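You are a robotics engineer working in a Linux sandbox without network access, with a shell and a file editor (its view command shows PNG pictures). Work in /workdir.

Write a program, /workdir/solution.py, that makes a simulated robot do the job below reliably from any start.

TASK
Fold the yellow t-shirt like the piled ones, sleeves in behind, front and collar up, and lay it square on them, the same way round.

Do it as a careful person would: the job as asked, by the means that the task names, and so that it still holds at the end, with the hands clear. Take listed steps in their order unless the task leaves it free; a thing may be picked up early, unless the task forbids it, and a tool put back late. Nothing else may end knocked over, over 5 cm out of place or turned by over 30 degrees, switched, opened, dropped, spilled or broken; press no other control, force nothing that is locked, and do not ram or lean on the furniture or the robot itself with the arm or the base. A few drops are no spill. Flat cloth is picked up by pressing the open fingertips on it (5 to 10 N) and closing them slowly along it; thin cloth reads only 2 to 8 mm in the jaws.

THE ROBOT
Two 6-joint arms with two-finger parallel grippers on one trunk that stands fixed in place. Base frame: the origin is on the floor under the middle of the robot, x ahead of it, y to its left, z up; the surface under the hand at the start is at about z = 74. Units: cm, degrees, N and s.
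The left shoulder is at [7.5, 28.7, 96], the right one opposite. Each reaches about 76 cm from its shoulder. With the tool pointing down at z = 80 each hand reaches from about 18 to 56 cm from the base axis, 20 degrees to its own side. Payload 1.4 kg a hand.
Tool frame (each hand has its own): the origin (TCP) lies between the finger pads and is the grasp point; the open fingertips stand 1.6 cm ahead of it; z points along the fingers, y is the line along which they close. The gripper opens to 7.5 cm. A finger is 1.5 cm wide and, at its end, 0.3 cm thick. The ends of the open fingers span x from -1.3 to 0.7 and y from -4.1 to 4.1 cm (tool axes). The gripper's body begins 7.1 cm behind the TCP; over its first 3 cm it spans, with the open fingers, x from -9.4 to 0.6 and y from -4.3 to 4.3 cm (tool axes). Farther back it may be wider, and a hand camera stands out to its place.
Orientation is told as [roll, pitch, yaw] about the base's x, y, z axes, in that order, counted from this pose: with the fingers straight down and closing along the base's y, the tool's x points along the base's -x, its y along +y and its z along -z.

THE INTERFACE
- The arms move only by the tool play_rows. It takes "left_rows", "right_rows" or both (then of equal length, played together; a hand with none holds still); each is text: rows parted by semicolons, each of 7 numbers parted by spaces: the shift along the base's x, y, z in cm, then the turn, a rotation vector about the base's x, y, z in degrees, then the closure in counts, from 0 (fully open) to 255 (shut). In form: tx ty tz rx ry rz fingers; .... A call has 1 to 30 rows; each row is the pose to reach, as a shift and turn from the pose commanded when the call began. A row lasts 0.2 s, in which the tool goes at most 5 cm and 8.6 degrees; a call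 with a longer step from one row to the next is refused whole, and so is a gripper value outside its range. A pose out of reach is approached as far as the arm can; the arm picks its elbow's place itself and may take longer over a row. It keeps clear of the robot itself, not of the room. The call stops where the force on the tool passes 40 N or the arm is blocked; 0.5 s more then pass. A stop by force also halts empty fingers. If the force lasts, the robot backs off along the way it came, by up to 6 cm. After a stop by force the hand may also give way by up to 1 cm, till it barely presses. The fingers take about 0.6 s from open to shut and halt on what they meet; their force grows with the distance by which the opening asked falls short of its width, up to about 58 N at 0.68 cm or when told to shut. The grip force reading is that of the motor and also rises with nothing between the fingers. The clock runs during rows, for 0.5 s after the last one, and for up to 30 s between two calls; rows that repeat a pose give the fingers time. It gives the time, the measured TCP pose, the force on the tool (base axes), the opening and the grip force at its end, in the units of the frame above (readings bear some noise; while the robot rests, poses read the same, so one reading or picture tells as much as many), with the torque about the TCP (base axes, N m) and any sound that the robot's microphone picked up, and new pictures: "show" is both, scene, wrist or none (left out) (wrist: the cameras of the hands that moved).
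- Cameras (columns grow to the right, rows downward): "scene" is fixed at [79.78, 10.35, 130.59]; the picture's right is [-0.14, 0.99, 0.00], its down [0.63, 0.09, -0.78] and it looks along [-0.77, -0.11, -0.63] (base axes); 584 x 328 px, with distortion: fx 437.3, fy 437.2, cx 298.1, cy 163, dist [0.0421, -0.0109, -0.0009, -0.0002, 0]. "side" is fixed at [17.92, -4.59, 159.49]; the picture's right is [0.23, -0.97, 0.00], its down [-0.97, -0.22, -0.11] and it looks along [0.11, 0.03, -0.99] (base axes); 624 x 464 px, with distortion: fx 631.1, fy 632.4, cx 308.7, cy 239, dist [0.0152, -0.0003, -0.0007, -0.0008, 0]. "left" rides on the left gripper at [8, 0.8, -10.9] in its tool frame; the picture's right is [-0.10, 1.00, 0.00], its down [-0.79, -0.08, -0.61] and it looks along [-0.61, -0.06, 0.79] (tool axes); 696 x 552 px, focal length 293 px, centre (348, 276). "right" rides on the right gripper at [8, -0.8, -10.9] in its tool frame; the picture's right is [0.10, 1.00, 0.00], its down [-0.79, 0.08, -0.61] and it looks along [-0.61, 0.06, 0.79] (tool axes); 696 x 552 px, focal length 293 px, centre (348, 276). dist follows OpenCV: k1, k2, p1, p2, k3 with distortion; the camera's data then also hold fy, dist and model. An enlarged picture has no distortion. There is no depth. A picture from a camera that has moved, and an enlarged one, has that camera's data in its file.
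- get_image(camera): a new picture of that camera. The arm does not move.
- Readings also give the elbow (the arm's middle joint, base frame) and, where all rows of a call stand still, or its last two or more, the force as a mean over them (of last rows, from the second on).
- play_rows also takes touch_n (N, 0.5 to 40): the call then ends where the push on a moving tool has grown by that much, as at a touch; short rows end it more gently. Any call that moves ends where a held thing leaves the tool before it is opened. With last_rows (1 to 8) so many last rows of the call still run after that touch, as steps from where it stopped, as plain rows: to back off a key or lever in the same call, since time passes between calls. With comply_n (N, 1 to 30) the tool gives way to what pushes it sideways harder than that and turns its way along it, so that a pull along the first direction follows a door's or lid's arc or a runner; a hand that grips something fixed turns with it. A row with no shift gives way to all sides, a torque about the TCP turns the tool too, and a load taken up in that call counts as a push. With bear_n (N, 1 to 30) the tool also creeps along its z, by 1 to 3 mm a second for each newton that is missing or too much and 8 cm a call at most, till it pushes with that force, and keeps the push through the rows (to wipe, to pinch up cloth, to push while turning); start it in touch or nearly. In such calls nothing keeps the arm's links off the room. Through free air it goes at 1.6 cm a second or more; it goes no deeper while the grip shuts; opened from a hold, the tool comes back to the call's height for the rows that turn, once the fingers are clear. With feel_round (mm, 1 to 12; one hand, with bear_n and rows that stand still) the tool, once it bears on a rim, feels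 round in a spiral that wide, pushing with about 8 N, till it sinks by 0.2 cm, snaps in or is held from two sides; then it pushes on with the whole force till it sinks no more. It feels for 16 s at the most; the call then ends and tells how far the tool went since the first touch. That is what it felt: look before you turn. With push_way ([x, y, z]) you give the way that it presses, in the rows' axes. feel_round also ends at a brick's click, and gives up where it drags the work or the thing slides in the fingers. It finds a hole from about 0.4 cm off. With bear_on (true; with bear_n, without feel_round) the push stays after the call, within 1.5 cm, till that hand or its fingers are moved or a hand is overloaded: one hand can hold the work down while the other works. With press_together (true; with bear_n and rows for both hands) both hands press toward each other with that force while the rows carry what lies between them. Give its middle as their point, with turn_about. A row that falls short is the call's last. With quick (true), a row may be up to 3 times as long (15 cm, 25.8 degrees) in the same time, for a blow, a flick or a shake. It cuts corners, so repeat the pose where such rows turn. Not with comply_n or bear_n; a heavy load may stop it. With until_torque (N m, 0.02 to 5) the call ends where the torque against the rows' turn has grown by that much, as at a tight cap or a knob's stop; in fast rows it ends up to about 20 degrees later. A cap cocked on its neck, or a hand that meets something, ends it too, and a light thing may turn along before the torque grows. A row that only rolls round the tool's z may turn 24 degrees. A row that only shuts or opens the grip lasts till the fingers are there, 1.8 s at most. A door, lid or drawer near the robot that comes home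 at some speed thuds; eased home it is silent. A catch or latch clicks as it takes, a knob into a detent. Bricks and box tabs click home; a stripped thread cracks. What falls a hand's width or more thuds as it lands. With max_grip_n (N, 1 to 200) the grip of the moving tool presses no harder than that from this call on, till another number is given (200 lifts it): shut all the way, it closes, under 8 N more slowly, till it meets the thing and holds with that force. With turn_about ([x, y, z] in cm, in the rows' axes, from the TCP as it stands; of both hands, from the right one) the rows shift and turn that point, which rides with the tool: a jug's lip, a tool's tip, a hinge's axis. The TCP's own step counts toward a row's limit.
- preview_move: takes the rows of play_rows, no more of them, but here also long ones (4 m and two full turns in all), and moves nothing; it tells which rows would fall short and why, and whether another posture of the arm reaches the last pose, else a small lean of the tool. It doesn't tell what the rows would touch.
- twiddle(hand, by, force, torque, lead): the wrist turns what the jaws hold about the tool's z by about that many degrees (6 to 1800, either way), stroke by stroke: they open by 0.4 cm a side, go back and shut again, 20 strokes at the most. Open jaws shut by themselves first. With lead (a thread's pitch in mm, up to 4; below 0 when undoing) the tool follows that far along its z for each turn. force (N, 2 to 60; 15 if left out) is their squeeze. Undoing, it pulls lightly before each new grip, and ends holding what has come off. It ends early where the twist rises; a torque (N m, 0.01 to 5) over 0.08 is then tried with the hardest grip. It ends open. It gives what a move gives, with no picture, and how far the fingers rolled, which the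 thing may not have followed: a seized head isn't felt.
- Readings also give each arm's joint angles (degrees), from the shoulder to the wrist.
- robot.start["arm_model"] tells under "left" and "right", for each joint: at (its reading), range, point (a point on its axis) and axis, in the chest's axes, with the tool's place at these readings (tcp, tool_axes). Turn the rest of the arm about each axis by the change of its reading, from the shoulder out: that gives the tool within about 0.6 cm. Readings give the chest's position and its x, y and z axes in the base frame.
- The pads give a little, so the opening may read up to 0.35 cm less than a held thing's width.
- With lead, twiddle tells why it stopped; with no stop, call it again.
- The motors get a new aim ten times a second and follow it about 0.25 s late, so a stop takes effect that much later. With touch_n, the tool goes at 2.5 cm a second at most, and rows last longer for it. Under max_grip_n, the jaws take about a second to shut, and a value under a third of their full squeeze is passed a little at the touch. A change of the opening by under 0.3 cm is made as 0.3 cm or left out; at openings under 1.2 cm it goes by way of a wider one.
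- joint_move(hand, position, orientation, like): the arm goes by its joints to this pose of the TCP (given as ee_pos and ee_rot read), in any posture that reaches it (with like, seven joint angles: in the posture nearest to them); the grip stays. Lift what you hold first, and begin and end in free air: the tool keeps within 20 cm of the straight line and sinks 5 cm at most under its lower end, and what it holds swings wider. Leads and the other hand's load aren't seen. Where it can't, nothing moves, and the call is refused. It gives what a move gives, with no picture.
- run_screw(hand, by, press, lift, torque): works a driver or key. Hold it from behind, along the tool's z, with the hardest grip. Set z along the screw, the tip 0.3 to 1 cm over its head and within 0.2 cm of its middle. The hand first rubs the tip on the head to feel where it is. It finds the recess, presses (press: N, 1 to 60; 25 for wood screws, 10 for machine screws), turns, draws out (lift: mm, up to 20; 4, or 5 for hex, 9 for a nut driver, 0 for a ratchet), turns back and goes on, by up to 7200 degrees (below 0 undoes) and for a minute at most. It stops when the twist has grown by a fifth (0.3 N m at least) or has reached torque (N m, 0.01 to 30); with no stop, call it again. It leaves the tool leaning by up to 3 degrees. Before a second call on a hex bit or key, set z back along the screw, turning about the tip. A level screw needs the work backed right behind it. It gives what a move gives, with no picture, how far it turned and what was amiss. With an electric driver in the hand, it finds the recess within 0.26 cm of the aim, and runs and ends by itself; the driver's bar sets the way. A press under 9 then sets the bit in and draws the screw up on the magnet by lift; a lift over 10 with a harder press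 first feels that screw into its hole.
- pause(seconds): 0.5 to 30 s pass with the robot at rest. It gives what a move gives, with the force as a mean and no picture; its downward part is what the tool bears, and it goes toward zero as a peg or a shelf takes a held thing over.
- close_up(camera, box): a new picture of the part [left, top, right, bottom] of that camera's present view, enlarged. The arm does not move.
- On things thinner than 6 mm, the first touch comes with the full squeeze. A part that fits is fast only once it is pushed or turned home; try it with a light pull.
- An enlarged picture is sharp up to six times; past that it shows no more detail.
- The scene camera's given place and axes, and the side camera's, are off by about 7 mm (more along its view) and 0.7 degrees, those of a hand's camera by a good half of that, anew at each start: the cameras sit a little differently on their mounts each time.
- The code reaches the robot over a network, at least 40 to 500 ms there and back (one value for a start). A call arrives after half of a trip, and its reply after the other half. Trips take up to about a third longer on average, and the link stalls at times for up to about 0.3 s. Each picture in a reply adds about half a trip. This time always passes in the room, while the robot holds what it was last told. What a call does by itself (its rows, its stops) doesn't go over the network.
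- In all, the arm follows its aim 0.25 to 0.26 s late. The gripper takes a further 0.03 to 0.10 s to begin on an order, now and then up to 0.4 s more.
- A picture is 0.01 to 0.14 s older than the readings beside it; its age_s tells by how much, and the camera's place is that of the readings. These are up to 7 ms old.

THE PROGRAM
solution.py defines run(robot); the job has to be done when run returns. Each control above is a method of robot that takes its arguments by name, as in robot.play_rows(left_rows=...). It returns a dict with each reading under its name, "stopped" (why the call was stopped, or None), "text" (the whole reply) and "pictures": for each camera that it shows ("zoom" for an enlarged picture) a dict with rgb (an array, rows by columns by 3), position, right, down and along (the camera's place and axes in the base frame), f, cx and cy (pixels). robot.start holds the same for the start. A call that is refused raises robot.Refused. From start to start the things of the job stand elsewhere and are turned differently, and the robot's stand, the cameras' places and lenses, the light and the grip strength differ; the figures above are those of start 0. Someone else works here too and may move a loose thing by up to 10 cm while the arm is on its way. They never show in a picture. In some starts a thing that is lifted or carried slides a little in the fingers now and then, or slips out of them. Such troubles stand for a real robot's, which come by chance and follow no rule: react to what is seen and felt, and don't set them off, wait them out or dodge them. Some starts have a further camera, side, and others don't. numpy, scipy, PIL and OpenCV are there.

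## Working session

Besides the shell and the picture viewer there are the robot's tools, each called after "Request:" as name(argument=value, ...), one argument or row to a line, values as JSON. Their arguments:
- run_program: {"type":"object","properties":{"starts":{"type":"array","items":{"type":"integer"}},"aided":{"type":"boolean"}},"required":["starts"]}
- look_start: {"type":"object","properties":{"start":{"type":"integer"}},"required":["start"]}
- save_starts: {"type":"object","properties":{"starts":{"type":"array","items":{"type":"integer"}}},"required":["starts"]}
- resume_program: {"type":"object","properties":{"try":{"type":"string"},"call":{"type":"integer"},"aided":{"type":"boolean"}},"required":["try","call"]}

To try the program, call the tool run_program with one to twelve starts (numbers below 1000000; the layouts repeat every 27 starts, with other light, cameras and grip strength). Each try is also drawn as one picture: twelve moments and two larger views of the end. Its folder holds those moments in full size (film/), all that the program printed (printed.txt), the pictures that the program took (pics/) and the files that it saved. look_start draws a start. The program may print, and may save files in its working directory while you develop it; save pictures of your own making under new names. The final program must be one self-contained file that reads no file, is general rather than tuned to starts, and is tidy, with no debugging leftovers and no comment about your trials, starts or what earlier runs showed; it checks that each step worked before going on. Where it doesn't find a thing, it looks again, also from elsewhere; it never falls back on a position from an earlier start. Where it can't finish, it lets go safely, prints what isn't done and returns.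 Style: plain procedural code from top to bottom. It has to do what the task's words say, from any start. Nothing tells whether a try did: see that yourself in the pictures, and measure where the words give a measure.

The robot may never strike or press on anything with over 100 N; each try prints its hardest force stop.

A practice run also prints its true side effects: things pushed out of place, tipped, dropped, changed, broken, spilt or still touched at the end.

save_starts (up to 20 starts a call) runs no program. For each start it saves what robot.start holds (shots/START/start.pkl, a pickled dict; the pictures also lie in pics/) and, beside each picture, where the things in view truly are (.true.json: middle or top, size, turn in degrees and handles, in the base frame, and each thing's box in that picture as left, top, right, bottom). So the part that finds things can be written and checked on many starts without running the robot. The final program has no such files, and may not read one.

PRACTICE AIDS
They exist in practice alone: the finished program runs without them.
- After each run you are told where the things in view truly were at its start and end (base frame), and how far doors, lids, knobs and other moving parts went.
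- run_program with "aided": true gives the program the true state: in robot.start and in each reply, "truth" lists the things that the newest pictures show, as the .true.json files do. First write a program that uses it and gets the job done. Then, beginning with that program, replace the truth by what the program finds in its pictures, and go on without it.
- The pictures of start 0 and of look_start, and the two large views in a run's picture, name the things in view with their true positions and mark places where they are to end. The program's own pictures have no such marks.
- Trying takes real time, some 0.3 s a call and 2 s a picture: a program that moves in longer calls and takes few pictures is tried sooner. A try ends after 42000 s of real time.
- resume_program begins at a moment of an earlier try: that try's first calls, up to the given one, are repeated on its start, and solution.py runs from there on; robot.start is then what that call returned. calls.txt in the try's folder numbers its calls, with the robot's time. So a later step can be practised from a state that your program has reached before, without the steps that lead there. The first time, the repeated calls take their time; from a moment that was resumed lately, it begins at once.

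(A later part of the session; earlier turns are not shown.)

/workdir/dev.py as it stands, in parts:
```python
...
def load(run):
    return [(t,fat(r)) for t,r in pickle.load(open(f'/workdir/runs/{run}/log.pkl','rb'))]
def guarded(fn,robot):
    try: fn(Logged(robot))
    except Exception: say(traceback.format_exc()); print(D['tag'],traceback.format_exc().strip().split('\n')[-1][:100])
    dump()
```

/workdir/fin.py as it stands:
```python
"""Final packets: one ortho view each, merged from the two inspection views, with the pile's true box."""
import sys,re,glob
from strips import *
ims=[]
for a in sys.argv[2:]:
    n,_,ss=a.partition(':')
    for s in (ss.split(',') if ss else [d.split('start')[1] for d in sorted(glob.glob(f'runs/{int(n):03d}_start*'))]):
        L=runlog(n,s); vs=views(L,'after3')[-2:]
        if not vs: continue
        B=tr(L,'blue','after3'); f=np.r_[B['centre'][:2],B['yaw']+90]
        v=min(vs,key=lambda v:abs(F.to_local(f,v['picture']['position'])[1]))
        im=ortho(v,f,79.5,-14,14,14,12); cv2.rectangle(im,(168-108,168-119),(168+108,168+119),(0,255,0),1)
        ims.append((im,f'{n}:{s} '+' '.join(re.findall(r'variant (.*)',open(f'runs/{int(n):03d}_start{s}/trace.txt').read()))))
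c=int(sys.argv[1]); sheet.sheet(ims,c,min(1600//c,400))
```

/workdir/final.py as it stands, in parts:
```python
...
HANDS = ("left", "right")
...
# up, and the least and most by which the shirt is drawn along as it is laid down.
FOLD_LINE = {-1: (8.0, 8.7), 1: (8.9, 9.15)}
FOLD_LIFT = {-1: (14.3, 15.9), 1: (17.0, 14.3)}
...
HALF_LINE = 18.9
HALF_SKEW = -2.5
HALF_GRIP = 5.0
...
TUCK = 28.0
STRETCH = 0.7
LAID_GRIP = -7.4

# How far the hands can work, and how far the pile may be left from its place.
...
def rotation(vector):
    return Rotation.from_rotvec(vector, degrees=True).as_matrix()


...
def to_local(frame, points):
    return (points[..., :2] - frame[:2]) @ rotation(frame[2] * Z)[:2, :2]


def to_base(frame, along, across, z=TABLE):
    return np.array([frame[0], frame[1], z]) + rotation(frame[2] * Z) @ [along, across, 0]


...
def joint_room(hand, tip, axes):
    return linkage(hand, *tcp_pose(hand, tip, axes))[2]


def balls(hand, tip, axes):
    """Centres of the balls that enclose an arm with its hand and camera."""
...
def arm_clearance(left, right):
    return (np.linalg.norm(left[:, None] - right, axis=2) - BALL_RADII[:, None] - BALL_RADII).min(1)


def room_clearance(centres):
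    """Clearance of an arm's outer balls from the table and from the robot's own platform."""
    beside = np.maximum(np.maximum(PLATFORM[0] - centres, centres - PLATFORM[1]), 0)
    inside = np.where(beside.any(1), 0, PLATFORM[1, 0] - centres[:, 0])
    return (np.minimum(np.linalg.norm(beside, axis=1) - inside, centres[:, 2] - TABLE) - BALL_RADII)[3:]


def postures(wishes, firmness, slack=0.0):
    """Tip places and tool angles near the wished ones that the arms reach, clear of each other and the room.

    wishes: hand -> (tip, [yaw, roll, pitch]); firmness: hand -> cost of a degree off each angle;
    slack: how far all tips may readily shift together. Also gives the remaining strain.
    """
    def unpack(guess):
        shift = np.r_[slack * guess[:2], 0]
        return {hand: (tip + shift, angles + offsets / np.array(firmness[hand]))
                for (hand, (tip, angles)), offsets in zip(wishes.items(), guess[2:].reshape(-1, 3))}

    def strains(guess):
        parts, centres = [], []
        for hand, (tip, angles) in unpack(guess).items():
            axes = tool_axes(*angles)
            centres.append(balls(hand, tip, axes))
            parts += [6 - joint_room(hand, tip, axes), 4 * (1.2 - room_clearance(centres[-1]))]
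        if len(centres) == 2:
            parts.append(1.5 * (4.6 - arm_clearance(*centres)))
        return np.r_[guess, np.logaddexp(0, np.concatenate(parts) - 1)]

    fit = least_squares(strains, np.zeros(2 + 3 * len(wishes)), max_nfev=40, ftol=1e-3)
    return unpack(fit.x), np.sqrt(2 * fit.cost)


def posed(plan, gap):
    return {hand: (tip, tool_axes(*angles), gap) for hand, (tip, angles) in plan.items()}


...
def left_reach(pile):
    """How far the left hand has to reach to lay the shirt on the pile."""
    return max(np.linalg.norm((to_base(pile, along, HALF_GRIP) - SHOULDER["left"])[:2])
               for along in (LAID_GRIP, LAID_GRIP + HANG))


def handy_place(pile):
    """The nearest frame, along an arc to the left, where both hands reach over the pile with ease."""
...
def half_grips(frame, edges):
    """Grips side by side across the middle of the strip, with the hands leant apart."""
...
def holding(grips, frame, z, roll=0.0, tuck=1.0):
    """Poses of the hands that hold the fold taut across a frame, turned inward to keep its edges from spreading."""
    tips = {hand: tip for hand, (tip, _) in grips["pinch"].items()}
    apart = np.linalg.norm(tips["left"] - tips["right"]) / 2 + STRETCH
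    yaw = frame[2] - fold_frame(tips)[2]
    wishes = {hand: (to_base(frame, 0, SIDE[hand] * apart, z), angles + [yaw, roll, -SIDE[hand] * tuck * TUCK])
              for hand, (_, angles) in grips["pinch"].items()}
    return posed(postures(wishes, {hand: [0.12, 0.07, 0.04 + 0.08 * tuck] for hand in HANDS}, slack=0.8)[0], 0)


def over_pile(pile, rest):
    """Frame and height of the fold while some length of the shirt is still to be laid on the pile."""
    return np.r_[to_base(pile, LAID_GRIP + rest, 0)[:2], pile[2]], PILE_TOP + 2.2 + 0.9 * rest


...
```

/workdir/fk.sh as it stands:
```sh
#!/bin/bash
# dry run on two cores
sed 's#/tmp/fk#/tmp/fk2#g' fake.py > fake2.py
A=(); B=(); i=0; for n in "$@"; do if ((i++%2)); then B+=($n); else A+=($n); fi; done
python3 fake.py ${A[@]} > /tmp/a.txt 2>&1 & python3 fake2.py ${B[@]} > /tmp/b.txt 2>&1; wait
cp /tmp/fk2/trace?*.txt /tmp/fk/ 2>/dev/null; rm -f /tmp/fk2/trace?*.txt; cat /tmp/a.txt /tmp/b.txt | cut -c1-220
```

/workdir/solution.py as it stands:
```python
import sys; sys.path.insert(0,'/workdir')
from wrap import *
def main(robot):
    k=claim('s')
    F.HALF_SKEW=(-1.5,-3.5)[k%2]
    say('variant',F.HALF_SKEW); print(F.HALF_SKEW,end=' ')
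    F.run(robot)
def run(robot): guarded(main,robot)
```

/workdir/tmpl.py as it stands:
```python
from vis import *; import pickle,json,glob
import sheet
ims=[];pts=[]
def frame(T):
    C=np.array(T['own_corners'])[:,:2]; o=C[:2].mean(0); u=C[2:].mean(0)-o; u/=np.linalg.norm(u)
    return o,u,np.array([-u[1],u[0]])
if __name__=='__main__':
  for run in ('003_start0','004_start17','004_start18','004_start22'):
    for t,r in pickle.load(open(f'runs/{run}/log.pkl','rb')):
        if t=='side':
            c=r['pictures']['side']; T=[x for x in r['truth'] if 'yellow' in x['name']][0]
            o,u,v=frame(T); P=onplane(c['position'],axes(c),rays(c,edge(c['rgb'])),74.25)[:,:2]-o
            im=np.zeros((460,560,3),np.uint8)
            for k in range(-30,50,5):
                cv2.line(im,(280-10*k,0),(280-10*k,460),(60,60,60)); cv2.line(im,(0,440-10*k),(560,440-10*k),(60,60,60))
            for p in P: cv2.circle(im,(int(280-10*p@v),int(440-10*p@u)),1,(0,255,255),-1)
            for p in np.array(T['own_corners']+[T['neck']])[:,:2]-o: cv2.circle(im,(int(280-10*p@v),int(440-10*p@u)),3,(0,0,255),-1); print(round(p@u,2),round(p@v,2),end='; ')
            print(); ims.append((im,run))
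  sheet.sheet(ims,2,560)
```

```bash
cd /workdir; cp final.py final_v8.py; cat fake.py | head -120; cat off.py; cat dev.py
```

```text
"""Kinematic stand-in: checks that the program's code runs and its rows are legal."""
import pickle,sys,os,numpy as np,json
from scipy.spatial.transform import Rotation as Ro
import core,vis
from core import *
import final
class Fake:
    class Refused(Exception): pass
    def __init__(s,n):
        s.start=pickle.load(open(f'/workdir/shots/{n}/start.pkl','rb')); s.r=dict(s.start); s.n=n
        th={}
        for c in ('left','right','scene','side'):
            try:
                for t in json.load(open(f'/workdir/shots/{n}/pics/000_{c}.true.json'))['things']: th[t['name']]=t
            except FileNotFoundError: pass
        s.start['truth']=s.r['truth']=list(th.values()); s.p={h:read_pose(s.start,h) for h in HANDS}; s.worst=99; s.shape=final.SHIRT; s.bad={}
        from tmpl import frame
        o,u,v=frame([t for t in th.values() if 'yellow' in t['name']][0]); s.frame=np.r_[o,np.degrees(np.arctan2(u[1],u[0]))]
        B=[t for t in th.values() if 'blue' in t['name']][0]; s.pile=np.r_[B['centre'][:2],B['yaw']+90]
        s.mount={h:(s.p[h][1].T@(s.start['pictures'][h]['position']-s.p[h][0]),s.p[h][1].T@vis.axes(s.start['pictures'][h])) for h in HANDS}
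    def play_rows(s,**k):
        tr={h:[(s.p[h][0]+s.p[h][1]@TIP,s.p[h][1])] for h in HANDS}
        for h in HANDS:
            if h+'_rows' not in k: continue
            R=np.array([[float(x) for x in r.split()] for r in k[h+'_rows'].split(';')]); assert len(R)<=30
            p0,A0=s.p[h]; p,A=p0,A0
            for r in R:
                q,B=p0+r[:3],Ro.from_rotvec(r[3:6],degrees=True).as_matrix()@A0
                assert np.linalg.norm(q-p)<=5 and angle_between(A,B)<=8.6 and 0<=r[6]<=255,(h,np.linalg.norm(q-p),angle_between(A,B))
                p,A=q,B; tr[h].append((p+A@TIP,A)); m=linkage(h,p,A)[2].min()
                if m<1: import dev; t=dev.D['tag']+':j'+h[0]+str(linkage(h,p,A)[2].argmin()); s.bad[t]=round(min(s.bad.get(t,9),m))
                s.worst=min(s.worst,m)
            s.p[h]=p,A; s.r[h+'_ee_pos']=list(p); s.r[h+'_ee_rot']=list(Ro.from_matrix(A@DOWN).as_euler('xyz',degrees=True))
            s.r[h+"_finger_gap"]=max(.5,7.5*(1-R[-1,6]/255))
        for i in range(len(R)):
            B=[balls(h,*tr[h][min(i,len(tr[h])-1)]) for h in HANDS]; c=arm_clearance(*B).min(); d=min(room_clearance(b).min() for b in B)
            import dev; t=dev.D['tag']
            if c<3.5: s.bad[t+':arm']=round(min(s.bad.get(t+':arm',9),c),1)
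            if d<.3: s.bad[t+':room']=round(min(s.bad.get(t+':room',9),d),1)
        s.r['time']+=.2*len(R)+.5
        return {**s.r,'stopped':None,'pictures':{},'text':''}
    def pause(s,seconds): return {**s.r,'stopped':None,'pictures':{}}
    def get_image(s,camera):
        c=dict(s.start['pictures'][camera])
        if camera in HANDS:
            p,A=s.p[camera]; c['position']=p+A@s.mount[camera][0]; c['right'],c['down'],c['along']=(A@s.mount[camera][1]).T
            im=np.full((552,696,3),190,np.uint8)
            for f,poly,z,col in ((s.frame,s.shape,CLOTH,(180,140,30)),(s.pile,final.PILE,77.3,(70,120,150))):
                uv,d=vis.proj(c,np.array([to_base(f,a,b,z) for a,b in poly]))
                if d.min()>1: cv2.fillPoly(im,[uv.round().astype(np.int32)],col)
            c['rgb']=im
        return {'pictures':{camera:c}}
if __name__=='__main__':
    os.makedirs('/tmp/fk',exist_ok=True); os.chdir('/tmp/fk')
    import solution,dev
    solution.claim=lambda _:n
    def cal(v,f): final.state['outline']=final.SHIRT; return R.frame
    final.calibrate=cal; real=final.locate
    def loc(frame,*shapes):
        R.frame=frame; R.shape=final.folded_outline(shapes[0]); real(frame,*shapes); return [(frame,e,0.) for e in shapes]
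    rs=final.slide
    def sl(a,b,side): rs(a,b,side); R.pile=b.copy()
    rd=final.draw
    def dr(t,sh):
        rd(t,sh)
        if len(t)==1: R.pile=R.pile+sh
    final.draw=dr
    final.slide=sl; final.inspect=lambda p:(final.park_left(),final.pile_views(p))
    final.locate=loc; final.still_there=lambda *a:True
    for n in map(int,sys.argv[1:]):
        R=Fake(n)
        open('trace.txt','w'); solution.run(R); print(n,'room',round(R.worst),'time',round(R.r['time']),{k:float(v) for k,v in R.bad.items()}); os.rename('trace.txt',f'trace{n}.txt')
import sys,re,glob
from strips import *
np.set_printoptions(precision=1,suppress=True,linewidth=220,formatter={'float':lambda x:f'{x:5.1f}'})
def ang(r,h): return F.Rotation.from_matrix(F.tip_pose(h,*F.read_pose(r,h))[1]@F.DOWN).as_euler('ZXY',degrees=True)
for a in sys.argv[1:]:
    n,_,ss=a.partition(':')
    for s in (ss.split(',') if ss else [d.split('start')[1] for d in sorted(glob.glob(f'runs/{int(n):03d}_start*'))]):
        L=runlog(n,s); B=tr(L,'blue','after3')
        if not B: continue
        f=np.r_[B['centre'][:2],B['yaw']+90]; Y=tr(L,'yellow','after3')
        i=[k for k,(t,r) in enumerate(L) if t=='open3'][0]-1; j=[k for k,(t,r) in enumerate(L) if t=='over3'][0]
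        P=[r for t,r in L if t=='pinch3'][-1]
        tp=lambda k:np.ravel([F.to_local(f,F.tip_pose(h,*F.read_pose(L[k][1],h))[0]) for h in F.HANDS])
        print(f'{n}:{s:>3} pile{f} est{F.to_local(f,F.state["pile"])} {F.state["pile"][2]-f[2]:4.1f} hang{tp(j)[1::2]} end{tp(i)} mid{F.to_local(f,np.array(Y["centre"]))} neck{F.to_local(f,np.array(Y["neck"]))} dpitch{np.array([ang(L[j][1],h)[2]-ang(P,h)[2] for h in F.HANDS])}')
import os, pickle, time, copy, glob, traceback
import numpy as np, cv2
import final as core
from final import state, HANDS
np.set_printoptions(precision=2,suppress=True,linewidth=170)
D={'tag':'','log':[],'n':0}
def tag(t): D['tag']=t
def say(*a):
    open('trace.txt','a').write(' '.join(str(x) for x in a)+'\n')
def claim(name):
    os.makedirs('/tmp/claim',exist_ok=True)
    for i in range(100):
        try: os.mkdir(f'/tmp/claim/{name}_{i}'); return i
        except FileExistsError: pass
def slim(r):
    r=dict(r)
    if r.get('pictures'):
        r['pictures']={k:{**v,'rgb':cv2.imencode('.jpg',v['rgb'],[1,96,cv2.IMWRITE_JPEG_SAMPLING_FACTOR,cv2.IMWRITE_JPEG_SAMPLING_FACTOR_444])[1]} for k,v in r['pictures'].items()}
    return r
def fat(r):
    r=dict(r)
    if r.get('pictures'): r['pictures']={k:{**v,'rgb':cv2.imdecode(v['rgb'],1)} for k,v in r['pictures'].items()}
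    return r
class Logged:
    def __init__(s,robot):
        s.r=robot; s.start=robot.start; s.Refused=robot.Refused; D['t0']=time.time(); D['last']=robot.start
        D['log'].append(('start',slim(robot.start)))
    def __getattr__(s,name):
        def call(**k):
            r=getattr(s.r,name)(**k); D['n']+=1
            if 'left_ee_pos' in r:
                D['last']=r
                t=f"#{D['n']} [{D['tag']}] {name} n={max([len(v.split(';')) for a,v in k.items() if a.endswith('t_rows')]+[0])} t={r['time']} real={time.time()-D['t0']:.0f}"+(f" STOP={r['stopped'][:150]}" if r['stopped'] else '')
                for h in HANDS:
                    if h+'_rows' in k or name!='play_rows':
                        tip=core.tip_pose(h,*core.read_pose(r,h))[0]
                        t+=f"\n    {h[0]} tip={tip} rot={np.round(r[h+'_ee_rot'],1)} F={r.get(h+'_mean force',r[h+'_force'])} gap={r[h+'_finger_gap']} g={r[h+'_grasp_force']}"
                t+=''.join('\n    ! '+l[:260] for l in r.get('text','').split('\n') if any(w in l for w in ('reach','sound','left the','heard','slid','slip')))
                say(t)
            D['log'].append((D['tag'],slim({**D['last'],**r,'pictures':r.get('pictures',{})})))
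            return r
        return call
def truth(name,r=None):
    for r in ([r] if r else [x for _,x in D['log'][::-1]]):
        for x in r.get('truth') or []:
            if name in x['name']: return x
def snap(t,cams=('scene',)):
    old=D['tag']; tag(t)
    for c in cams:
        if c in state['robot'].start['pictures']: state['robot'].get_image(camera=c)
    tag(old)
def dump():
    pickle.dump(D['log'],open('log.pkl','wb'))
    pickle.dump({k:v for k,v in state.items() if k not in('robot','reply')},open('state.pkl','wb'))
def load(run):
    return [(t,fat(r)) for t,r in pickle.load(open(f'/workdir/runs/{run}/log.pkl','rb'))]
def guarded(fn,robot):
    try: fn(Logged(robot))
    except Exception: say(traceback.format_exc()); print(D['tag'],traceback.format_exc().strip().split('\n')[-1][:100])
    dump()
```

```bash
cd /workdir; cat > lay.py <<'E'
import sys,json,numpy as np,final as F
from tmpl import frame
np.set_printoptions(precision=1,suppress=True,linewidth=220,formatter={'float':lambda x:f'{x:5.1f}'})
F.state.update(errors={h:np.zeros(18) for h in F.HANDS})
for n in map(int,sys.argv[1:]):
    th={}
    for c in ('left','right','scene','side'):
        try:
            for t in json.load(open(f'shots/{n}/pics/000_{c}.true.json'))['things']: th[t['name']]=t
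        except FileNotFoundError: pass
    o,u,v=frame([t for t in th.values() if 'yellow' in t['name']][0]); fr=np.r_[o,np.degrees(np.arctan2(u[1],u[0]))]
    B=[t for t in th.values() if 'blue' in t['name']][0]; pile=np.r_[B['centre'][:2],B['yaw']+90]; pile[2]=(pile[2]+180)%360-180; p0=pile.copy()
    if F.left_reach(pile)>F.FULL_REACH: pile=F.handy_place(pile)
    lack=F.lack_of_room(pile) if hasattr(F,'lack_of_room') else F.NEAREST_GRIP-min(F.to_base(pile,F.LAID_GRIP,a)[0] for a in(-5,5))
    d=min(lack,F.MOST_DRAWN-(pile-p0)[0])
    if d>.9: pile=pile+d*F.X
    g=F.half_grips(fr+[0,-4,0],{-1:8.,1:8.5}); out=''
    for rest,roll,tuck in ((5,14,.6),(2.5,20,.3),(0,20,0)):
        f,z=F.over_pile(pile,rest); P=F.holding(g,f,z,roll,tuck)
        mid=F.to_local(f,(P['left'][0]+P['right'][0])/2)
        out+=f' | {mid}'
    B=[F.balls(h,*P[h][:2]) for h in F.HANDS]
    print(f'{n:2d} {pile} d{max(d,0):4.1f}{out}',*[F.Rotation.from_matrix(P[h][1]@F.DOWN).as_euler('ZXY',degrees=True).round().astype(int)-[round(pile[2])-90,0,0] for h in F.HANDS],f'room {F.room_clearance(B[0]).min():.1f} arm {F.arm_clearance(*B).min():.1f} j {min(F.joint_room(h,*P[h][:2]).min() for h in F.HANDS):.0f}')
E
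python3 lay.py $(seq 0 26)
```

```text
 0 [ 37.0 -39.2  24.0] d 0.0 | [  0.0   0.1] | [  0.1   0.1] | [  0.1   0.0] [ -3  10 -54] [ 3 21 27] room 1.4 arm 4.6 j 7
 1 [ 33.4 -41.2  25.0] d 0.0 | [  0.1   0.2] | [  0.2   0.1] | [  0.6   0.0] [-12  -1 -56] [ 5 20 26] room 1.0 arm 5.9 j 6
 2 [ 31.8 -39.5  26.0] d 1.5 | [  0.1   0.1] | [  0.4  -0.1] | [  0.7  -0.1] [-18   1 -51] [ 0 20 26] room 1.0 arm 5.8 j 6
 3 [ 35.7 -38.6  28.0] d 0.0 | [  0.0   0.1] | [  0.1   0.0] | [  0.3  -0.1] [ -9   6 -53] [ 0 21 23] room 1.2 arm 4.7 j 7
 4 [ 42.2 -31.2  11.0] d 0.0 | [ -0.0   0.0] | [  0.0   0.0] | [  0.0   0.0] [  0  20 -40] [ 1 20 28] room 6.7 arm 6.9 j 26
 5 [ 38.4 -31.8   4.0] d 0.0 | [ -0.0   0.1] | [ -0.0   0.0] | [  0.0   0.0] [  0  20 -35] [21 20 36] room 4.5 arm 9.1 j 17
 6 [ 38.9 -34.1  12.0] d 0.0 | [ -0.0   0.1] | [ -0.0   0.0] | [ -0.0   0.0] [  0  20 -37] [ 5 20 33] room 3.8 arm 6.7 j 9
 7 [ 38.4 -37.0  22.0] d 0.0 | [ -0.0   0.1] | [  0.0   0.0] | [  0.0   0.0] [ -1  16 -49] [ 0 21 24] room 2.0 arm 4.8 j 8
 8 [ 34.3 -38.1  34.0] d 0.0 | [  0.2   0.1] | [  0.4  -0.1] | [  0.6  -0.3] [-18   3 -53] [ 2 21 25] room 1.1 arm 4.6 j 7
 9 [ 40.3 -31.9   7.0] d 0.0 | [ -0.0   0.0] | [ -0.0   0.0] | [  0.0   0.0] [  0  20 -36] [ 6 20 32] room 5.6 arm 7.8 j 22
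10 [ 35.7 -35.7   9.0] d 0.0 | [ -0.0   0.0] | [  0.0   0.0] | [  0.0  -0.0] [  0  19 -40] [ 0 20 27] room 1.6 arm 6.0 j 16
11 [ 32.5 -37.8   9.0] d 0.0 | [ -0.0   0.0] | [  0.0   0.0] | [  0.1   0.0] [ -2  12 -41] [ 0 20 26] room 1.3 arm 5.1 j 8
12 [ 40.2 -36.0  30.0] d 0.0 | [  0.0   0.1] | [  0.0   0.1] | [  0.1   0.0] [ -2  14 -53] [ 1 21 24] room 2.9 arm 4.6 j 8
13 [ 28.9 -32.8   6.0] d 3.7 | [ -0.0   0.0] | [  0.1  -0.0] | [  0.6  -0.1] [ -4   3 -28] [ 5 20 32] room 1.1 arm 5.9 j 8
14 [ 38.6 -31.3  -1.0] d 0.0 | [  0.0   0.0] | [  0.0   0.0] | [  0.0   0.0] [  0  20 -41] [ 0 20 27] room 5.4 arm 6.7 j 47
15 [ 37.3 -38.3  25.0] d 0.0 | [  0.0   0.1] | [  0.0   0.0] | [  0.1   0.0] [ -3  11 -53] [ 0 21 22] room 1.4 arm 4.6 j 8
16 [ 31.5 -30.3  21.0] d 3.7 | [  0.0   0.1] | [  0.1  -0.0] | [  0.4   0.1] [-10   3 -27] [ 8 20 32] room 1.0 arm 5.0 j 6
17 [ 34.3 -35.4   4.0] d 0.0 | [ -0.0   0.1] | [ -0.0   0.0] | [  0.0   0.0] [  0  19 -36] [ 9 20 33] room 1.7 arm 5.7 j 16
18 [ 32.9 -37.8  18.0] d 0.0 | [  0.0   0.1] | [  0.1   0.0] | [  0.3  -0.1] [ -9   8 -45] [ 2 20 28] room 1.2 arm 5.0 j 8
19 [ 32.9 -33.1  38.0] d 0.0 | [  0.3  -0.2] | [  0.6  -0.4] | [  0.7  -0.5] [-25  -1 -42] [ 0 20 26] room 0.9 arm 5.7 j 7
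20 [ 33.5 -26.7 -31.0] d 0.0 | [  0.1   0.1] | [  0.0   0.0] | [  0.0   0.0] [  0  20 -50] [ 8 14 10] room 5.3 arm 4.9 j 19
21 [ 42.6 -29.8   6.0] d 0.0 | [ -0.0   0.0] | [  0.0   0.0] | [  0.0   0.0] [  0  20 -41] [ 0 20 27] room 7.7 arm 6.7 j 40
22 [ 36.9 -35.7  15.0] d 0.0 | [ -0.0   0.0] | [  0.0   0.0] | [  0.0   0.0] [  0  19 -43] [ 0 20 26] room 1.8 arm 5.3 j 12
23 [ 40.2 -34.3  10.0] d 0.0 | [ -0.0   0.0] | [ -0.0   0.0] | [ -0.0   0.0] [  0  20 -38] [ 3 20 29] room 5.1 arm 7.1 j 11
24 [ 34.3 -37.6  15.0] d 0.0 | [  0.0   0.1] | [  0.0   0.0] | [  0.1   0.0] [ -2  12 -44] [ 0 21 25] room 1.3 arm 4.9 j 8
25 [ 42.9 -33.0  20.0] d 0.0 | [ -0.0   0.1] | [ -0.0   0.0] | [  0.0   0.0] [  0  20 -42] [ 2 20 29] room 6.1 arm 7.9 j 8
26 [ 36.3 -38.1  21.0] d 0.0 | [  0.0   0.1] | [  0.0   0.0] | [  0.1   0.0] [ -2  12 -50] [ 0 21 24] room 1.4 arm 4.7 j 7
```

```bash
cd /workdir; python3 off.py 28; python3 wid.py 28; cat runs/028_start*/printed.txt | cut -c1-150; python3 fin.py 4 28
```

```text
28:  0 pile[ 37.0 -39.2  24.0] est[ -0.1   0.2]  0.2 hang[  5.7  -4.6] end[ -6.9   5.0  -7.2  -4.7] mid[ -0.5  -0.1] neck[ 10.5  -0.1] dpitch[-25.7   7.9]
28: 13 pile[ 28.4 -32.7   5.0] est[ -0.3  -0.3]  1.0 hang[  4.5  -4.3] end[ -6.2   3.0  -6.5  -4.7] mid[  0.1  -0.8] neck[ 10.5  -2.3] dpitch[-26.6  12.0]
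28: 16 pile[ 31.2 -30.3  21.0] est[ -0.2   0.3]  0.6 hang[  5.6  -4.1] end[ -6.6   4.2  -6.9  -4.5] mid[ -0.1   0.3] neck[ 10.7   1.0] dpitch[-26.2  12.1]
28: 18 pile[ 32.9 -37.8  18.0] est[ -0.5   0.9] -0.3 hang[  6.0  -3.8] end[ -7.2   5.0  -7.3  -3.9] mid[ -0.4   0.4] neck[  8.9   0.4] dpitch[-26.2  10.5]
28: 19 pile[ 32.9 -33.1  38.0] est[ -0.3  -0.2]  1.5 hang[  5.7  -4.9] end[ -6.6   3.9  -6.4  -6.2] mid[ -0.2  -1.4] neck[  9.6  -1.2] dpitch[-26.3   6.6]
28:  2 pile[ 32.4 -39.5  25.0] est[ -0.7   0.7] -0.6 hang[  5.7  -3.7] end[ -6.9   4.7  -7.1  -4.1] mid[  0.4   0.5] neck[ 10.8   2.1] dpitch[-26.6   3.1]
28: 20 pile[ 33.5 -26.7 -31.0] est[ -0.4  -0.3]  0.2 hang[  4.5  -5.2] end[ -7.0   4.8  -6.4  -5.1] mid[ -0.6   0.1] neck[  9.6   2.0] dpitch[-31.6  24.1]
28: 24 pile[ 35.1 -40.5  15.0] est[ -0.8   0.7] -0.7 hang[  6.0  -4.3] end[ -7.4   5.5  -7.6  -4.0] mid[ -0.4   1.1] neck[  9.5   0.7] dpitch[-28.6   9.5]
28: 26 pile[ 36.6 -37.9  22.0] est[ -0.5   0.1]  0.7 hang[  4.9  -3.7] end[ -7.6   3.9  -7.5  -4.0] mid[ -0.4   0.3] neck[ 10.4  -0.2] dpitch[-26.3   9.4]
28:  3 pile[ 34.9 -37.2  27.0] est[  0.3  -0.2]  1.2 hang[  5.3  -4.5] end[ -6.4   3.7  -6.3  -5.1] mid[  0.0   0.0] neck[ 10.7   0.3] dpitch[-25.7   7.5]
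28:  8 pile[ 34.2 -37.3  33.0] est[ -0.5   0.1]  1.4 hang[  5.4  -3.8] end[ -7.2   3.3  -6.8  -5.0] mid[  0.1  -0.4] neck[ 10.5  -1.3] dpitch[-26.7   2.0]
28:  9 pile[ 40.5 -31.6   7.0] est[ -0.4   0.0] -0.2 hang[  4.7  -4.0] end[ -7.7   4.0  -7.9  -4.0] mid[ -1.2   0.1] neck[ 10.1  -0.2] dpitch[-27.5  17.7]
28:  0 -1.5 strip [ 16.0  15.2  15.5] margin [  4.1   3.9] final L [  8.4   8.4   8.5   9.0] R [  7.7   8.5   9.0   9.4] W [ 16.1  16.8  17.5  18.3] th 0.65 0.61
28: 13 -1.5 strip [ 13.4  13.3  14.5] margin [  3.7   3.5] final L [  nan   nan   nan   6.3] R [  8.2   8.9   8.6   9.1] W [  nan   nan   nan  15.4] th 0.69 0.8
28: 16 -3.5 strip [ 14.8  14.8  14.9] margin [  4.0   3.9] final L [  8.7   8.4   8.7   8.9] R [  7.3   8.4   8.8   6.9] W [ 16.0  16.9  17.5  15.9] th 0.79 0.63
28: 18 -3.5 strip [ 14.1  14.9  15.3] margin [  4.0   4.0] final L [  8.9   9.3  10.2  10.9] R [  6.7   7.0   7.8   8.0] W [ 15.6  16.3  18.1  19.0] th 0.6 0.64
28: 19 -1.5 strip [ 14.7  15.4  15.8] margin [  3.7   3.9] final L [  nan   nan   nan   7.0] R [ 10.5  10.4  11.0  10.9] W [  nan   nan   nan  17.9] th 0.66 0.8
28:  2 -3.5 strip [ 14.6  15.7  15.6] margin [  3.9   5.1] final L [  8.9   9.3   9.4   9.9] R [  6.9   7.6   7.3   7.5] W [ 15.8  16.9  16.7  17.4] th 0.65 0.65
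28: 20 -3.5 strip [ 15.2  15.8  14.9] margin [  3.8   5.0] final L [  7.7   8.4   8.4   8.5] R [  9.0   8.7   nan   6.9] W [ 16.6  17.0   nan  15.4] th 0.78 0.65
28: 24 -3.5 strip [ 15.2  16.1  16.5] margin [  5.0   3.9] final L [  9.3   9.5  10.7  10.3] R [  6.8   7.2   7.3   7.4] W [ 16.1  16.7  18.0  17.8] th 0.7 0.67
28: 26 -1.5 strip [ 13.7  13.1  16.9] margin [  3.6   3.5] final L [  7.7   8.1   8.6   9.3] R [  7.4   7.6   8.5   9.1] W [ 15.2  15.7  17.0  18.4] th 0.78 0.72
28:  3 -1.5 strip [  nan  14.3  16.7] margin [  3.8   3.7] final L [  7.3   nan   7.8   8.4] R [  7.9   8.5   8.8   8.8] W [ 15.3   nan  16.6  17.3] th 0.65 0.65
28:  8 -1.5 strip [ 13.3  14.2  16.5] margin [  3.8   3.9] final L [  nan   nan   7.4   7.6] R [  8.4   8.8   8.8   9.2] W [  nan   nan  16.2  16.8] th 0.64 0.62
28:  9 -3.5 strip [ 13.4  12.9  15.4] margin [  3.4   3.4] final L [  7.2   7.1   7.3   7.7] R [  7.3   7.8   7.7   7.8] W [ 14.5  14.9  15.0  15.5] th 0.82 0.75
-1.5 The folded t-shirt measures 20.1 by 18.9 cm; its edges are up to 1.5 cm off the pile's.
-1.5 The folded t-shirt measures 20.0 by 15.9 cm; its edges are up to 1.9 cm off the pile's.
-3.5 The folded t-shirt measures 20.4 by 18.3 cm; its edges are up to 1.7 cm off the pile's.
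-3.5 The folded t-shirt measures 19.2 by 19.4 cm; its edges are up to 1.9 cm off the pile's.
-1.5 The folded t-shirt measures 20.0 by 18.7 cm; its edges are up to 2.9 cm off the pile's.
Not done: the t-shirt doesn't lie square on the pile.
-3.5 The folded t-shirt measures 20.0 by 18.6 cm; its edges are up to 1.9 cm off the pile's.
-3.5 The folded t-shirt measures 19.9 by 18.6 cm; its edges are up to 1.3 cm off the pile's.
-3.5 The folded t-shirt measures 19.3 by 18.8 cm; its edges are up to 2.2 cm off the pile's.
-1.5 The folded t-shirt measures 20.5 by 18.7 cm; its edges are up to 1.6 cm off the pile's.
-1.5 The folded t-shirt measures 20.1 by 18.2 cm; its edges are up to 1.5 cm off the pile's.
-1.5 The folded t-shirt measures 19.8 by 17.3 cm; its edges are up to 1.5 cm off the pile's.
-3.5 The folded t-shirt measures 20.7 by 15.6 cm; its edges are up to 1.2 cm off the pile's.
```

View /workdir/v.png

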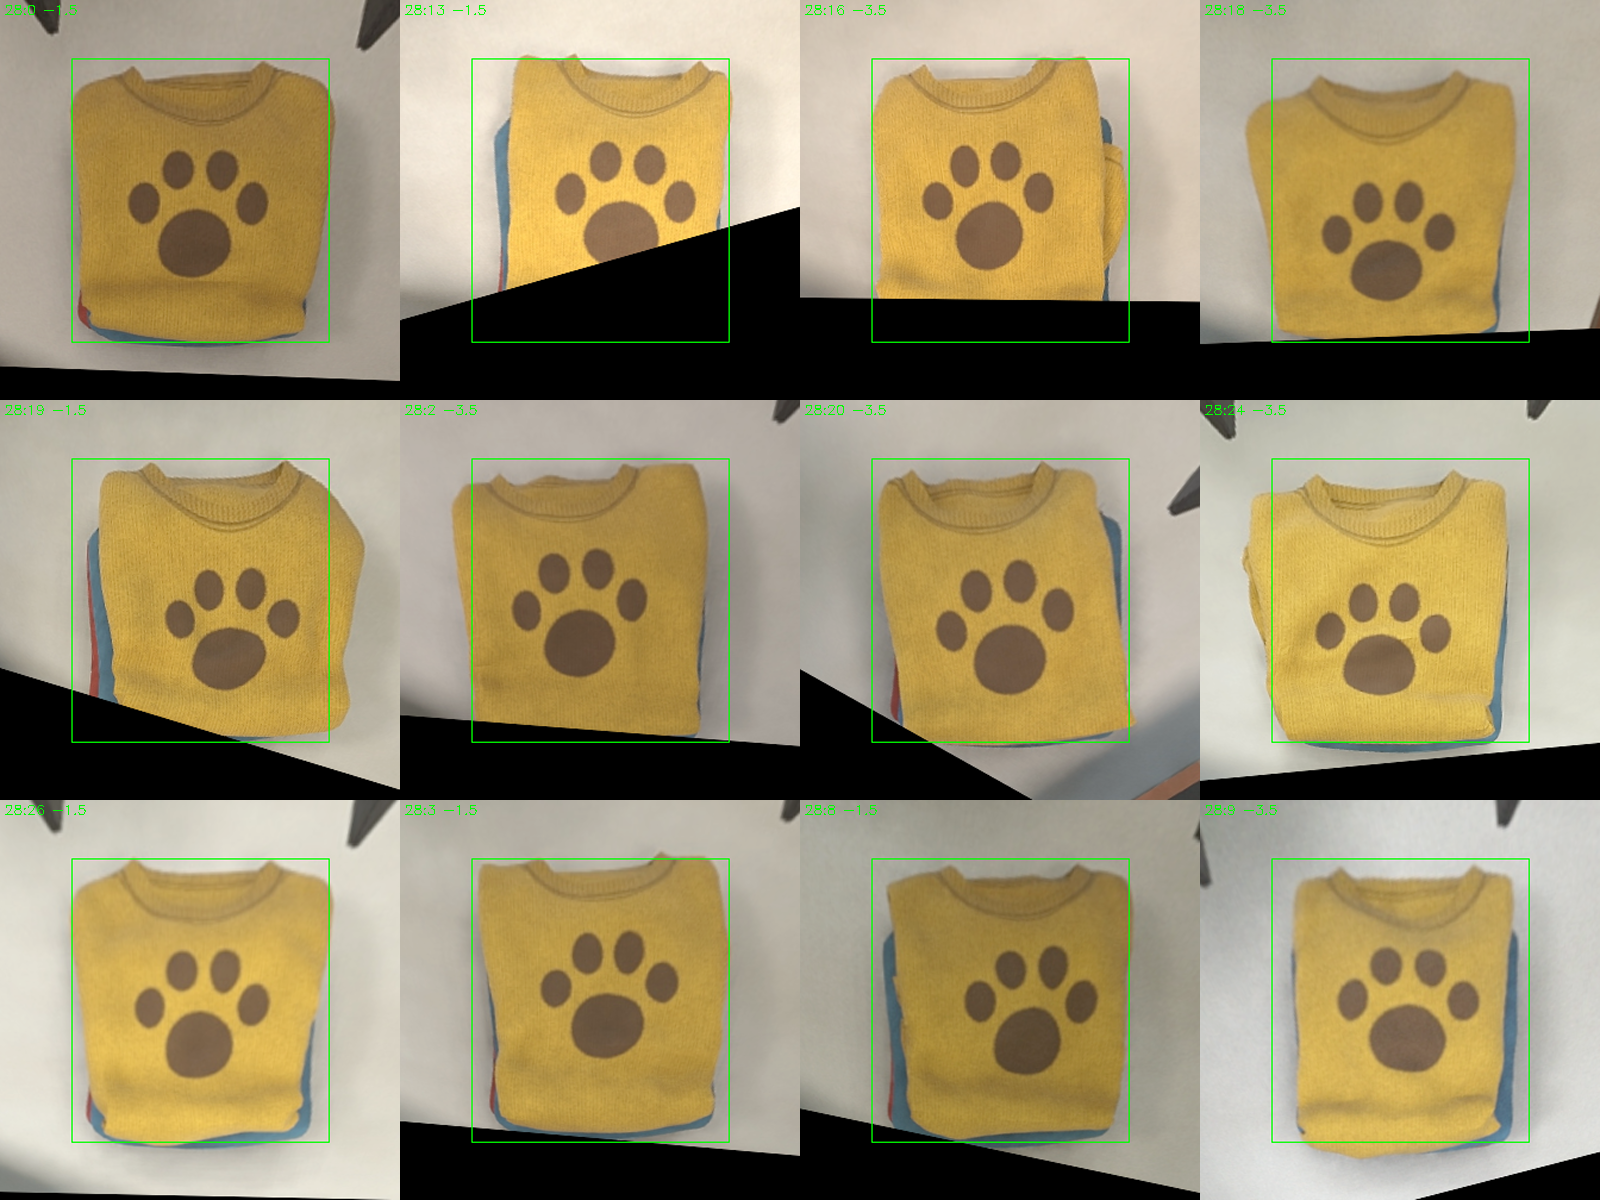

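```bash
cd /workdir; python3 - <<'E'
s=open('final.py').read()
s=s.replace('''def postures(wishes, firmness, slack=0.0):''','''def postures(wishes, firmness, slack=np.zeros((3, 2))):''')
s=s.replace('''    slack: how far all tips may readily shift together. Also gives the remaining strain.''','''    slack: as columns, two shifts that all tips may readily make together. Also gives the remaining strain.''')
s=s.replace('''        shift = np.r_[slack * guess[:2], 0]
        return {hand: (tip + shift, angles''','''        return {hand: (tip + slack @ guess[:2], angles''')
s=s.replace('''    return posed(postures(wishes, {hand: [0.12, 0.07, 0.04 + 0.08 * tuck] for hand in HANDS}, slack=0.8)[0], 0)''',
'''    slack = rotation(frame[2] * Z)[:, :2] * HOLD_SLACK
    return posed(postures(wishes, {hand: [0.12, 0.07, 0.04 + 0.08 * tuck] for hand in HANDS}, slack)[0], 0)''')
s=s.replace("STRETCH = 0.7\n","STRETCH = 0.7\nHOLD_SLACK = (0.8, 0.3)\n")
s=s.replace("HALF_SKEW = -2.5","HALF_SKEW = -2.0")
s=s.replace("FOLD_LINE = {-1: (8.0, 8.7), 1: (8.9, 9.15)}","FOLD_LINE = {-1: (8.1, 8.8), 1: (9.0, 9.25)}")
open('final.py','w').write(s)
E
python3 lay.py 0 1 2 3 8 12 13 16 18 19 20; grep -h "^Y " runs/028_start*/trace.txt | cut -c1-330; grep -h "^lay" runs/028_start19/trace.txt | tail -5; grep -A3 "over3\|way3_3" runs/028_start19/trace.txt | cut -c1-200 | tail -30
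```

```text
 0 [ 37.0 -39.2  24.0] d 0.0 | [  0.0   0.0] | [  0.1   0.0] | [  0.1   0.0] [ -3  10 -54] [ 3 21 26] room 1.4 arm 4.6 j 7
 1 [ 33.4 -41.2  25.0] d 0.0 | [  0.1   0.0] | [  0.2   0.0] | [  0.6   0.0] [-12  -1 -56] [ 5 20 26] room 1.0 arm 5.9 j 6
 2 [ 31.8 -39.5  26.0] d 1.5 | [  0.1   0.0] | [  0.4  -0.0] | [  0.7  -0.0] [-19   1 -51] [ 0 20 26] room 1.0 arm 5.7 j 6
 3 [ 35.7 -38.6  28.0] d 0.0 | [  0.0   0.0] | [  0.1   0.0] | [  0.3  -0.0] [ -9   7 -53] [ 0 21 23] room 1.2 arm 4.6 j 7
 8 [ 34.3 -38.1  34.0] d 0.0 | [  0.2   0.0] | [  0.4  -0.0] | [  0.6  -0.0] [-19   3 -52] [ 1 21 25] room 1.1 arm 4.6 j 7
12 [ 40.2 -36.0  30.0] d 0.0 | [  0.0   0.0] | [  0.0   0.0] | [  0.1   0.0] [ -2  14 -53] [ 0 21 23] room 2.8 arm 4.6 j 8
13 [ 28.9 -32.8   6.0] d 3.7 | [ -0.0   0.0] | [  0.1  -0.0] | [  0.6  -0.0] [ -4   3 -28] [ 4 20 32] room 1.1 arm 5.8 j 9
16 [ 31.5 -30.3  21.0] d 3.7 | [  0.0   0.0] | [  0.1  -0.0] | [  0.4   0.0] [-10   3 -28] [ 8 20 32] room 1.0 arm 5.0 j 6
18 [ 32.9 -37.8  18.0] d 0.0 | [  0.0   0.0] | [  0.1   0.0] | [  0.3  -0.0] [ -9   8 -44] [ 1 20 27] room 1.2 arm 5.0 j 8
19 [ 32.9 -33.1  38.0] d 0.0 | [  0.3  -0.0] | [  0.6  -0.1] | [  0.8  -0.1] [-26  -3 -41] [ 0 20 26] room 0.9 arm 6.0 j 7
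20 [ 33.5 -26.7 -31.0] d 0.0 | [  0.1   0.0] | [  0.0   0.0] | [  0.0   0.0] [  0  20 -51] [ 7 14 10] room 5.3 arm 4.9 j 18
Y {'centre': [36.6, -39.5, 79.6], 'corners': [[26.1, -35.7, 79.6], [31.4, -49.0, 80.1], [49.1, -44.2, 78.3], [42.4, -27.5, 77.5]], 'top_z': 81.7, 'own_corners': [[41.7, -35.6, 78.4], [42.1, -42.4, 79.1], [41.1, -34.5, 79.3], [43.2, -40.8, 79.2]], 'lies_open': 0.3, 'neck': [46.6, -35.0, 77.7]}
Y {'centre': [28.6, -33.5, 79.8], 'corners': [[20.6, -27.0, 80.8], [21.0, -40.4, 79.7], [39.6, -40.6, 77.6], [39.1, -25.7, 78.4]], 'top_z': 82.2, 'own_corners': [[31.9, -33.3, 78.2], [33.5, -34.0, 78.7], [32.7, -32.0, 78.2], [34.3, -38.8, 79.9]], 'lies_open': 0.25, 'neck': [39.1, -34.1, 76.9]}
Y {'centre': [31.0, -30.1, 79.5], 'corners': [[21.0, -26.2, 81.2], [26.3, -39.5, 79.7], [44.0, -32.0, 78.2], [37.9, -18.7, 76.6]], 'top_z': 82.2, 'own_corners': [[34.7, -27.4, 78.6], [38.2, -34.8, 78.5], [34.6, -28.5, 78.2], [37.5, -33.0, 80.0]], 'lies_open': 0.28, 'neck': [40.8, -25.5, 76.6]}
Y {'centre': [32.4, -37.5, 79.6], 'corners': [[22.3, -33.2, 80.7], [27.3, -46.8, 81.1], [43.6, -42.9, 79.5], [37.0, -26.1, 78.5]], 'top_z': 81.6, 'own_corners': [[39.2, -32.7, 79.1], [41.3, -38.0, 78.8], [35.8, -32.6, 79.8], [39.2, -37.0, 80.0]], 'lies_open': 0.27, 'neck': [41.2, -34.7, 78.2]}
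Y {'centre': [32.6, -38.9, 79.6], 'corners': [[21.9, -35.5, 79.5], [28.0, -49.7, 80.0], [45.6, -41.3, 78.3], [37.2, -26.8, 77.5]], 'top_z': 81.9, 'own_corners': [[36.0, -35.2, 78.5], [38.8, -38.9, 78.5], [36.9, -36.8, 78.2], [39.2, -39.9, 79.8]], 'lies_open': 0.29, 'neck': [41.3, -33.0, 77.1]}
Y {'centre': [33.0, -26.3, 79.9], 'corners': [[22.3, -29.4, 81.4], [38.4, -36.8, 78.3], [45.8, -24.3, 79.0], [29.8, -15.9, 79.1]], 'top_z': 82.5, 'own_corners': [[37.0, -30.2, 78.7], [36.2, -29.7, 78.8], [37.0, -27.8, 79.2], [35.0, -32.3, 80.9]], 'lies_open': 0.26, 'neck': [42.8, -29.9, 78.2]}
Y {'centre': [34.4, -39.5, 79.4], 'corners': [[24.5, -35.9, 80.8], [28.7, -49.2, 80.5], [45.8, -45.7, 79.0], [40.4, -28.6, 79.0]], 'top_z': 81.6, 'own_corners': [[39.3, -32.4, 78.4], [42.7, -39.1, 79.2], [37.4, -35.3, 79.2], [41.4, -41.3, 80.1]], 'lies_open': 0.28, 'neck': [44.1, -37.4, 78.2]}
Y {'centre': [36.1, -37.8, 79.7], 'corners': [[25.7, -35.2, 81.1], [30.8, -46.8, 79.9], [48.0, -43.5, 78.3], [42.3, -26.5, 77.9]], 'top_z': 82.0, 'own_corners': [[39.3, -35.8, 78.5], [43.7, -38.1, 78.5], [39.7, -33.1, 78.2], [43.3, -39.0, 79.9]], 'lies_open': 0.28, 'neck': [46.3, -34.2, 77.9]}
Y {'centre': [34.9, -37.2, 79.5], 'corners': [[24.0, -34.8, 80.2], [30.5, -47.0, 80.3], [47.8, -39.8, 77.8], [40.4, -24.7, 77.9]], 'top_z': 81.6, 'own_corners': [[38.6, -34.1, 78.4], [40.4, -39.3, 78.4], [39.3, -35.7, 78.2], [42.2, -38.2, 79.5]], 'lies_open': 0.28, 'neck': [44.3, -32.1, 76.8]}
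Y {'centre': [34.5, -37.6, 79.6], 'corners': [[24.0, -36.3, 80.5], [31.5, -48.0, 79.8], [47.6, -40.2, 77.6], [37.6, -25.3, 78.4]], 'top_z': 82.1, 'own_corners': [[35.6, -33.3, 78.4], [39.4, -34.8, 78.3], [36.1, -32.1, 78.2], [41.9, -38.2, 80.3]], 'lies_open': 0.27, 'neck': [43.7, -32.7, 77.3]}
Y {'centre': [39.3, -31.6, 79.9], 'corners': [[29.8, -26.5, 80.5], [32.6, -39.3, 80.5], [51.1, -38.2, 78.5], [49.3, -23.1, 78.4]], 'top_z': 82.2, 'own_corners': [[42.3, -30.7, 78.7], [44.4, -31.8, 78.4], [42.8, -27.3, 78.2], [45.5, -36.7, 79.4]], 'lies_open': 0.26, 'neck': [50.6, -30.6, 78.1]}
lay l [ 33.1  -25.7   91.45] [-51.   4. -69.] r [ 40.18 -34.3   91.45] [-67.  31.  35.]
lay l [ 30.47 -27.93  88.3 ] [-53.   9. -70.] r [ 37.55 -36.53  88.3 ] [-65.  28.  35.]
lay l [ 27.78 -30.64  84.7 ] [-62.  19. -66.] r [ 34.85 -39.23  84.7 ] [-54.  20.  29.]
lay l [ 26.05 -32.05  82.45] [-69.   0. -41.] r [ 33.12 -40.64  82.45] [-51.  21.  29.]
lay l [ 24.47 -33.85  80.2 ] [-77.  -1. -43.] r [ 31.55 -42.44  80.2 ] [-51.  20.  26.]
#65 [hover3] play_rows n=16 t=125.2 real=1650
    l tip=[43.89 23.8  87.61] rot=[ -2.  -40.4 -77. ] F=[-4.8, -1.2, -1.0] gap=7.21 g=0.0
    r tip=[43.8  -6.14 81.76] rot=[ -0.3  25.8 -77.6] F=[-1.7, -1.2, 1.9] gap=7.21 g=0.1
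#66 [hover3] pause n=0 t=127.5 real=1654
    l tip=[43.93 23.72 87.63] rot=[ -1.8 -40.6 -77.3] F=[-3.87, -0.84, -0.04] gap=7.21 g=0.0
    r tip=[43.96 -6.05 81.76] rot=[ -0.3  25.9 -78.2] F=[-1.67, -0.62, 1.25] gap=7.21 g=0.0
#68 [hover3] play_rows n=8 t=130.7 real=1661
    l tip=[41.89  3.74 78.78] rot=[ -1.4 -40.9 -79. ] F=[-2.9, 2.1, 1.6] gap=7.21 g=0.0
    r tip=[43.88 -6.06 78.73] rot=[ -0.3  25.9 -78.3] F=[0.6, -0.3, 1.0] gap=7.21 g=0.0
#69 [hover3] pause n=0 t=131.9 real=1663
    l tip=[42.02  3.71 78.87] rot=[ -1.2 -41.  -79.1] F=[-1.42, 0.71, 1.64] gap=7.21 g=0.1
    r tip=[43.88 -6.06 78.72] rot=[ -0.3  25.9 -78.3] F=[0.61, 0.13, 1.37] gap=7.21 g=0.0
#70 [pinch3] play_rows n=4 t=133.6 real=1683
--
#78 [over3] pause n=0 t=151.8 real=2539
    l tip=[ 37.82 -22.    96.99] rot=[  1.3 -69.1 -53.4] F=[-0.24, 1.63, 0.35] gap=0.63 g=45.6
    r tip=[ 44.75 -30.09  96.3 ] rot=[ 40.4  30.5 -47.2] F=[-3.46, 3.16, -1.21] gap=0.7 g=40.8
pilefit [ 33.18 -33.72  37.32] 0.13
--
#80 [way3_3] play_rows n=6 t=154.7 real=2671
    l tip=[ 31.89 -26.77  89.91] rot=[ 13.9 -67.6 -65.7] F=[0.0, 1.1, 1.0] gap=0.63 g=45.7
    r tip=[ 38.96 -34.63  90.02] rot=[ 34.   32.1 -48.2] F=[-2.1, 1.1, 1.5] gap=0.7 g=40.8
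#81 [way3_3] play_rows n=6 t=156.8 real=2771
    l tip=[ 27.62 -31.59  84.2 ] rot=[ 20.6 -54.4 -83.2] F=[-1.9, 5.4, 1.3] gap=0.63 g=44.5
    r tip=[ 34.16 -39.5   83.31] rot=[ 22.9  28.4 -43.1] F=[-0.7, 1.5, 0.6] gap=0.7 g=40.1
#82 [way3_3] play_rows n=5 t=158.6 real=2883
    l tip=[ 25.33 -34.05  80.78] rot=[  0.2 -44.  -76.3] F=[-1.7, 6.5, 4.9] gap=0.63 g=44.9
    r tip=[ 31.69 -41.92  79.89] rot=[ 22.7  26.4 -42. ] F=[0.9, 0.0, 1.7] gap=0.7 g=40.2
#83 [open3] play_rows n=6 t=160.6 real=2963
```

```bash
cd /workdir; cat > wrapper.py <<'E'
import sys; sys.path.insert(0,'/workdir')
from wrap import *
def main(robot):
    F.run(robot)
def run(robot): guarded(main,robot)
E
cp wrapper.py solution.py; time ./fk.sh $(seq 0 26); awk 'length>120' final.py; python3 -m pyflakes final.py 2>&1 | head
```

```text
0 room 3 time 97 {}
2 room 3 time 111 {}
4 room 3 time 125 {}
6 room 3 time 124 {}
8 room 3 time 125 {}
10 room 3 time 138 {'draw:room': 0.1}
12 room 3 time 127 {}
14 room 3 time 127 {}
16 room 3 time 110 {}
18 room 3 time 97 {}
20 room 3 time 97 {}
22 room 3 time 96 {}
24 room 3 time 125 {}
26 room 3 time 128 {}
1 room 3 time 97 {}
3 room 3 time 125 {}
5 room 3 time 98 {}
7 room 3 time 126 {}
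9 room 3 time 124 {}
11 room 3 time 127 {}
13 room 3 time 111 {}
15 room 3 time 127 {}
17 room 3 time 125 {}
19 room 3 time 97 {}
21 room 3 time 131 {}
23 room 3 time 96 {}
25 room 3 time 129 {}
python3.13: No module named pyflakes
real	1m4.027s
user	2m1.807s
sys	0m0.733s
```

```bash
cd /workdir; cp final.py solution.py; cp final.py final_v9.py
```

```text
(no output)
```

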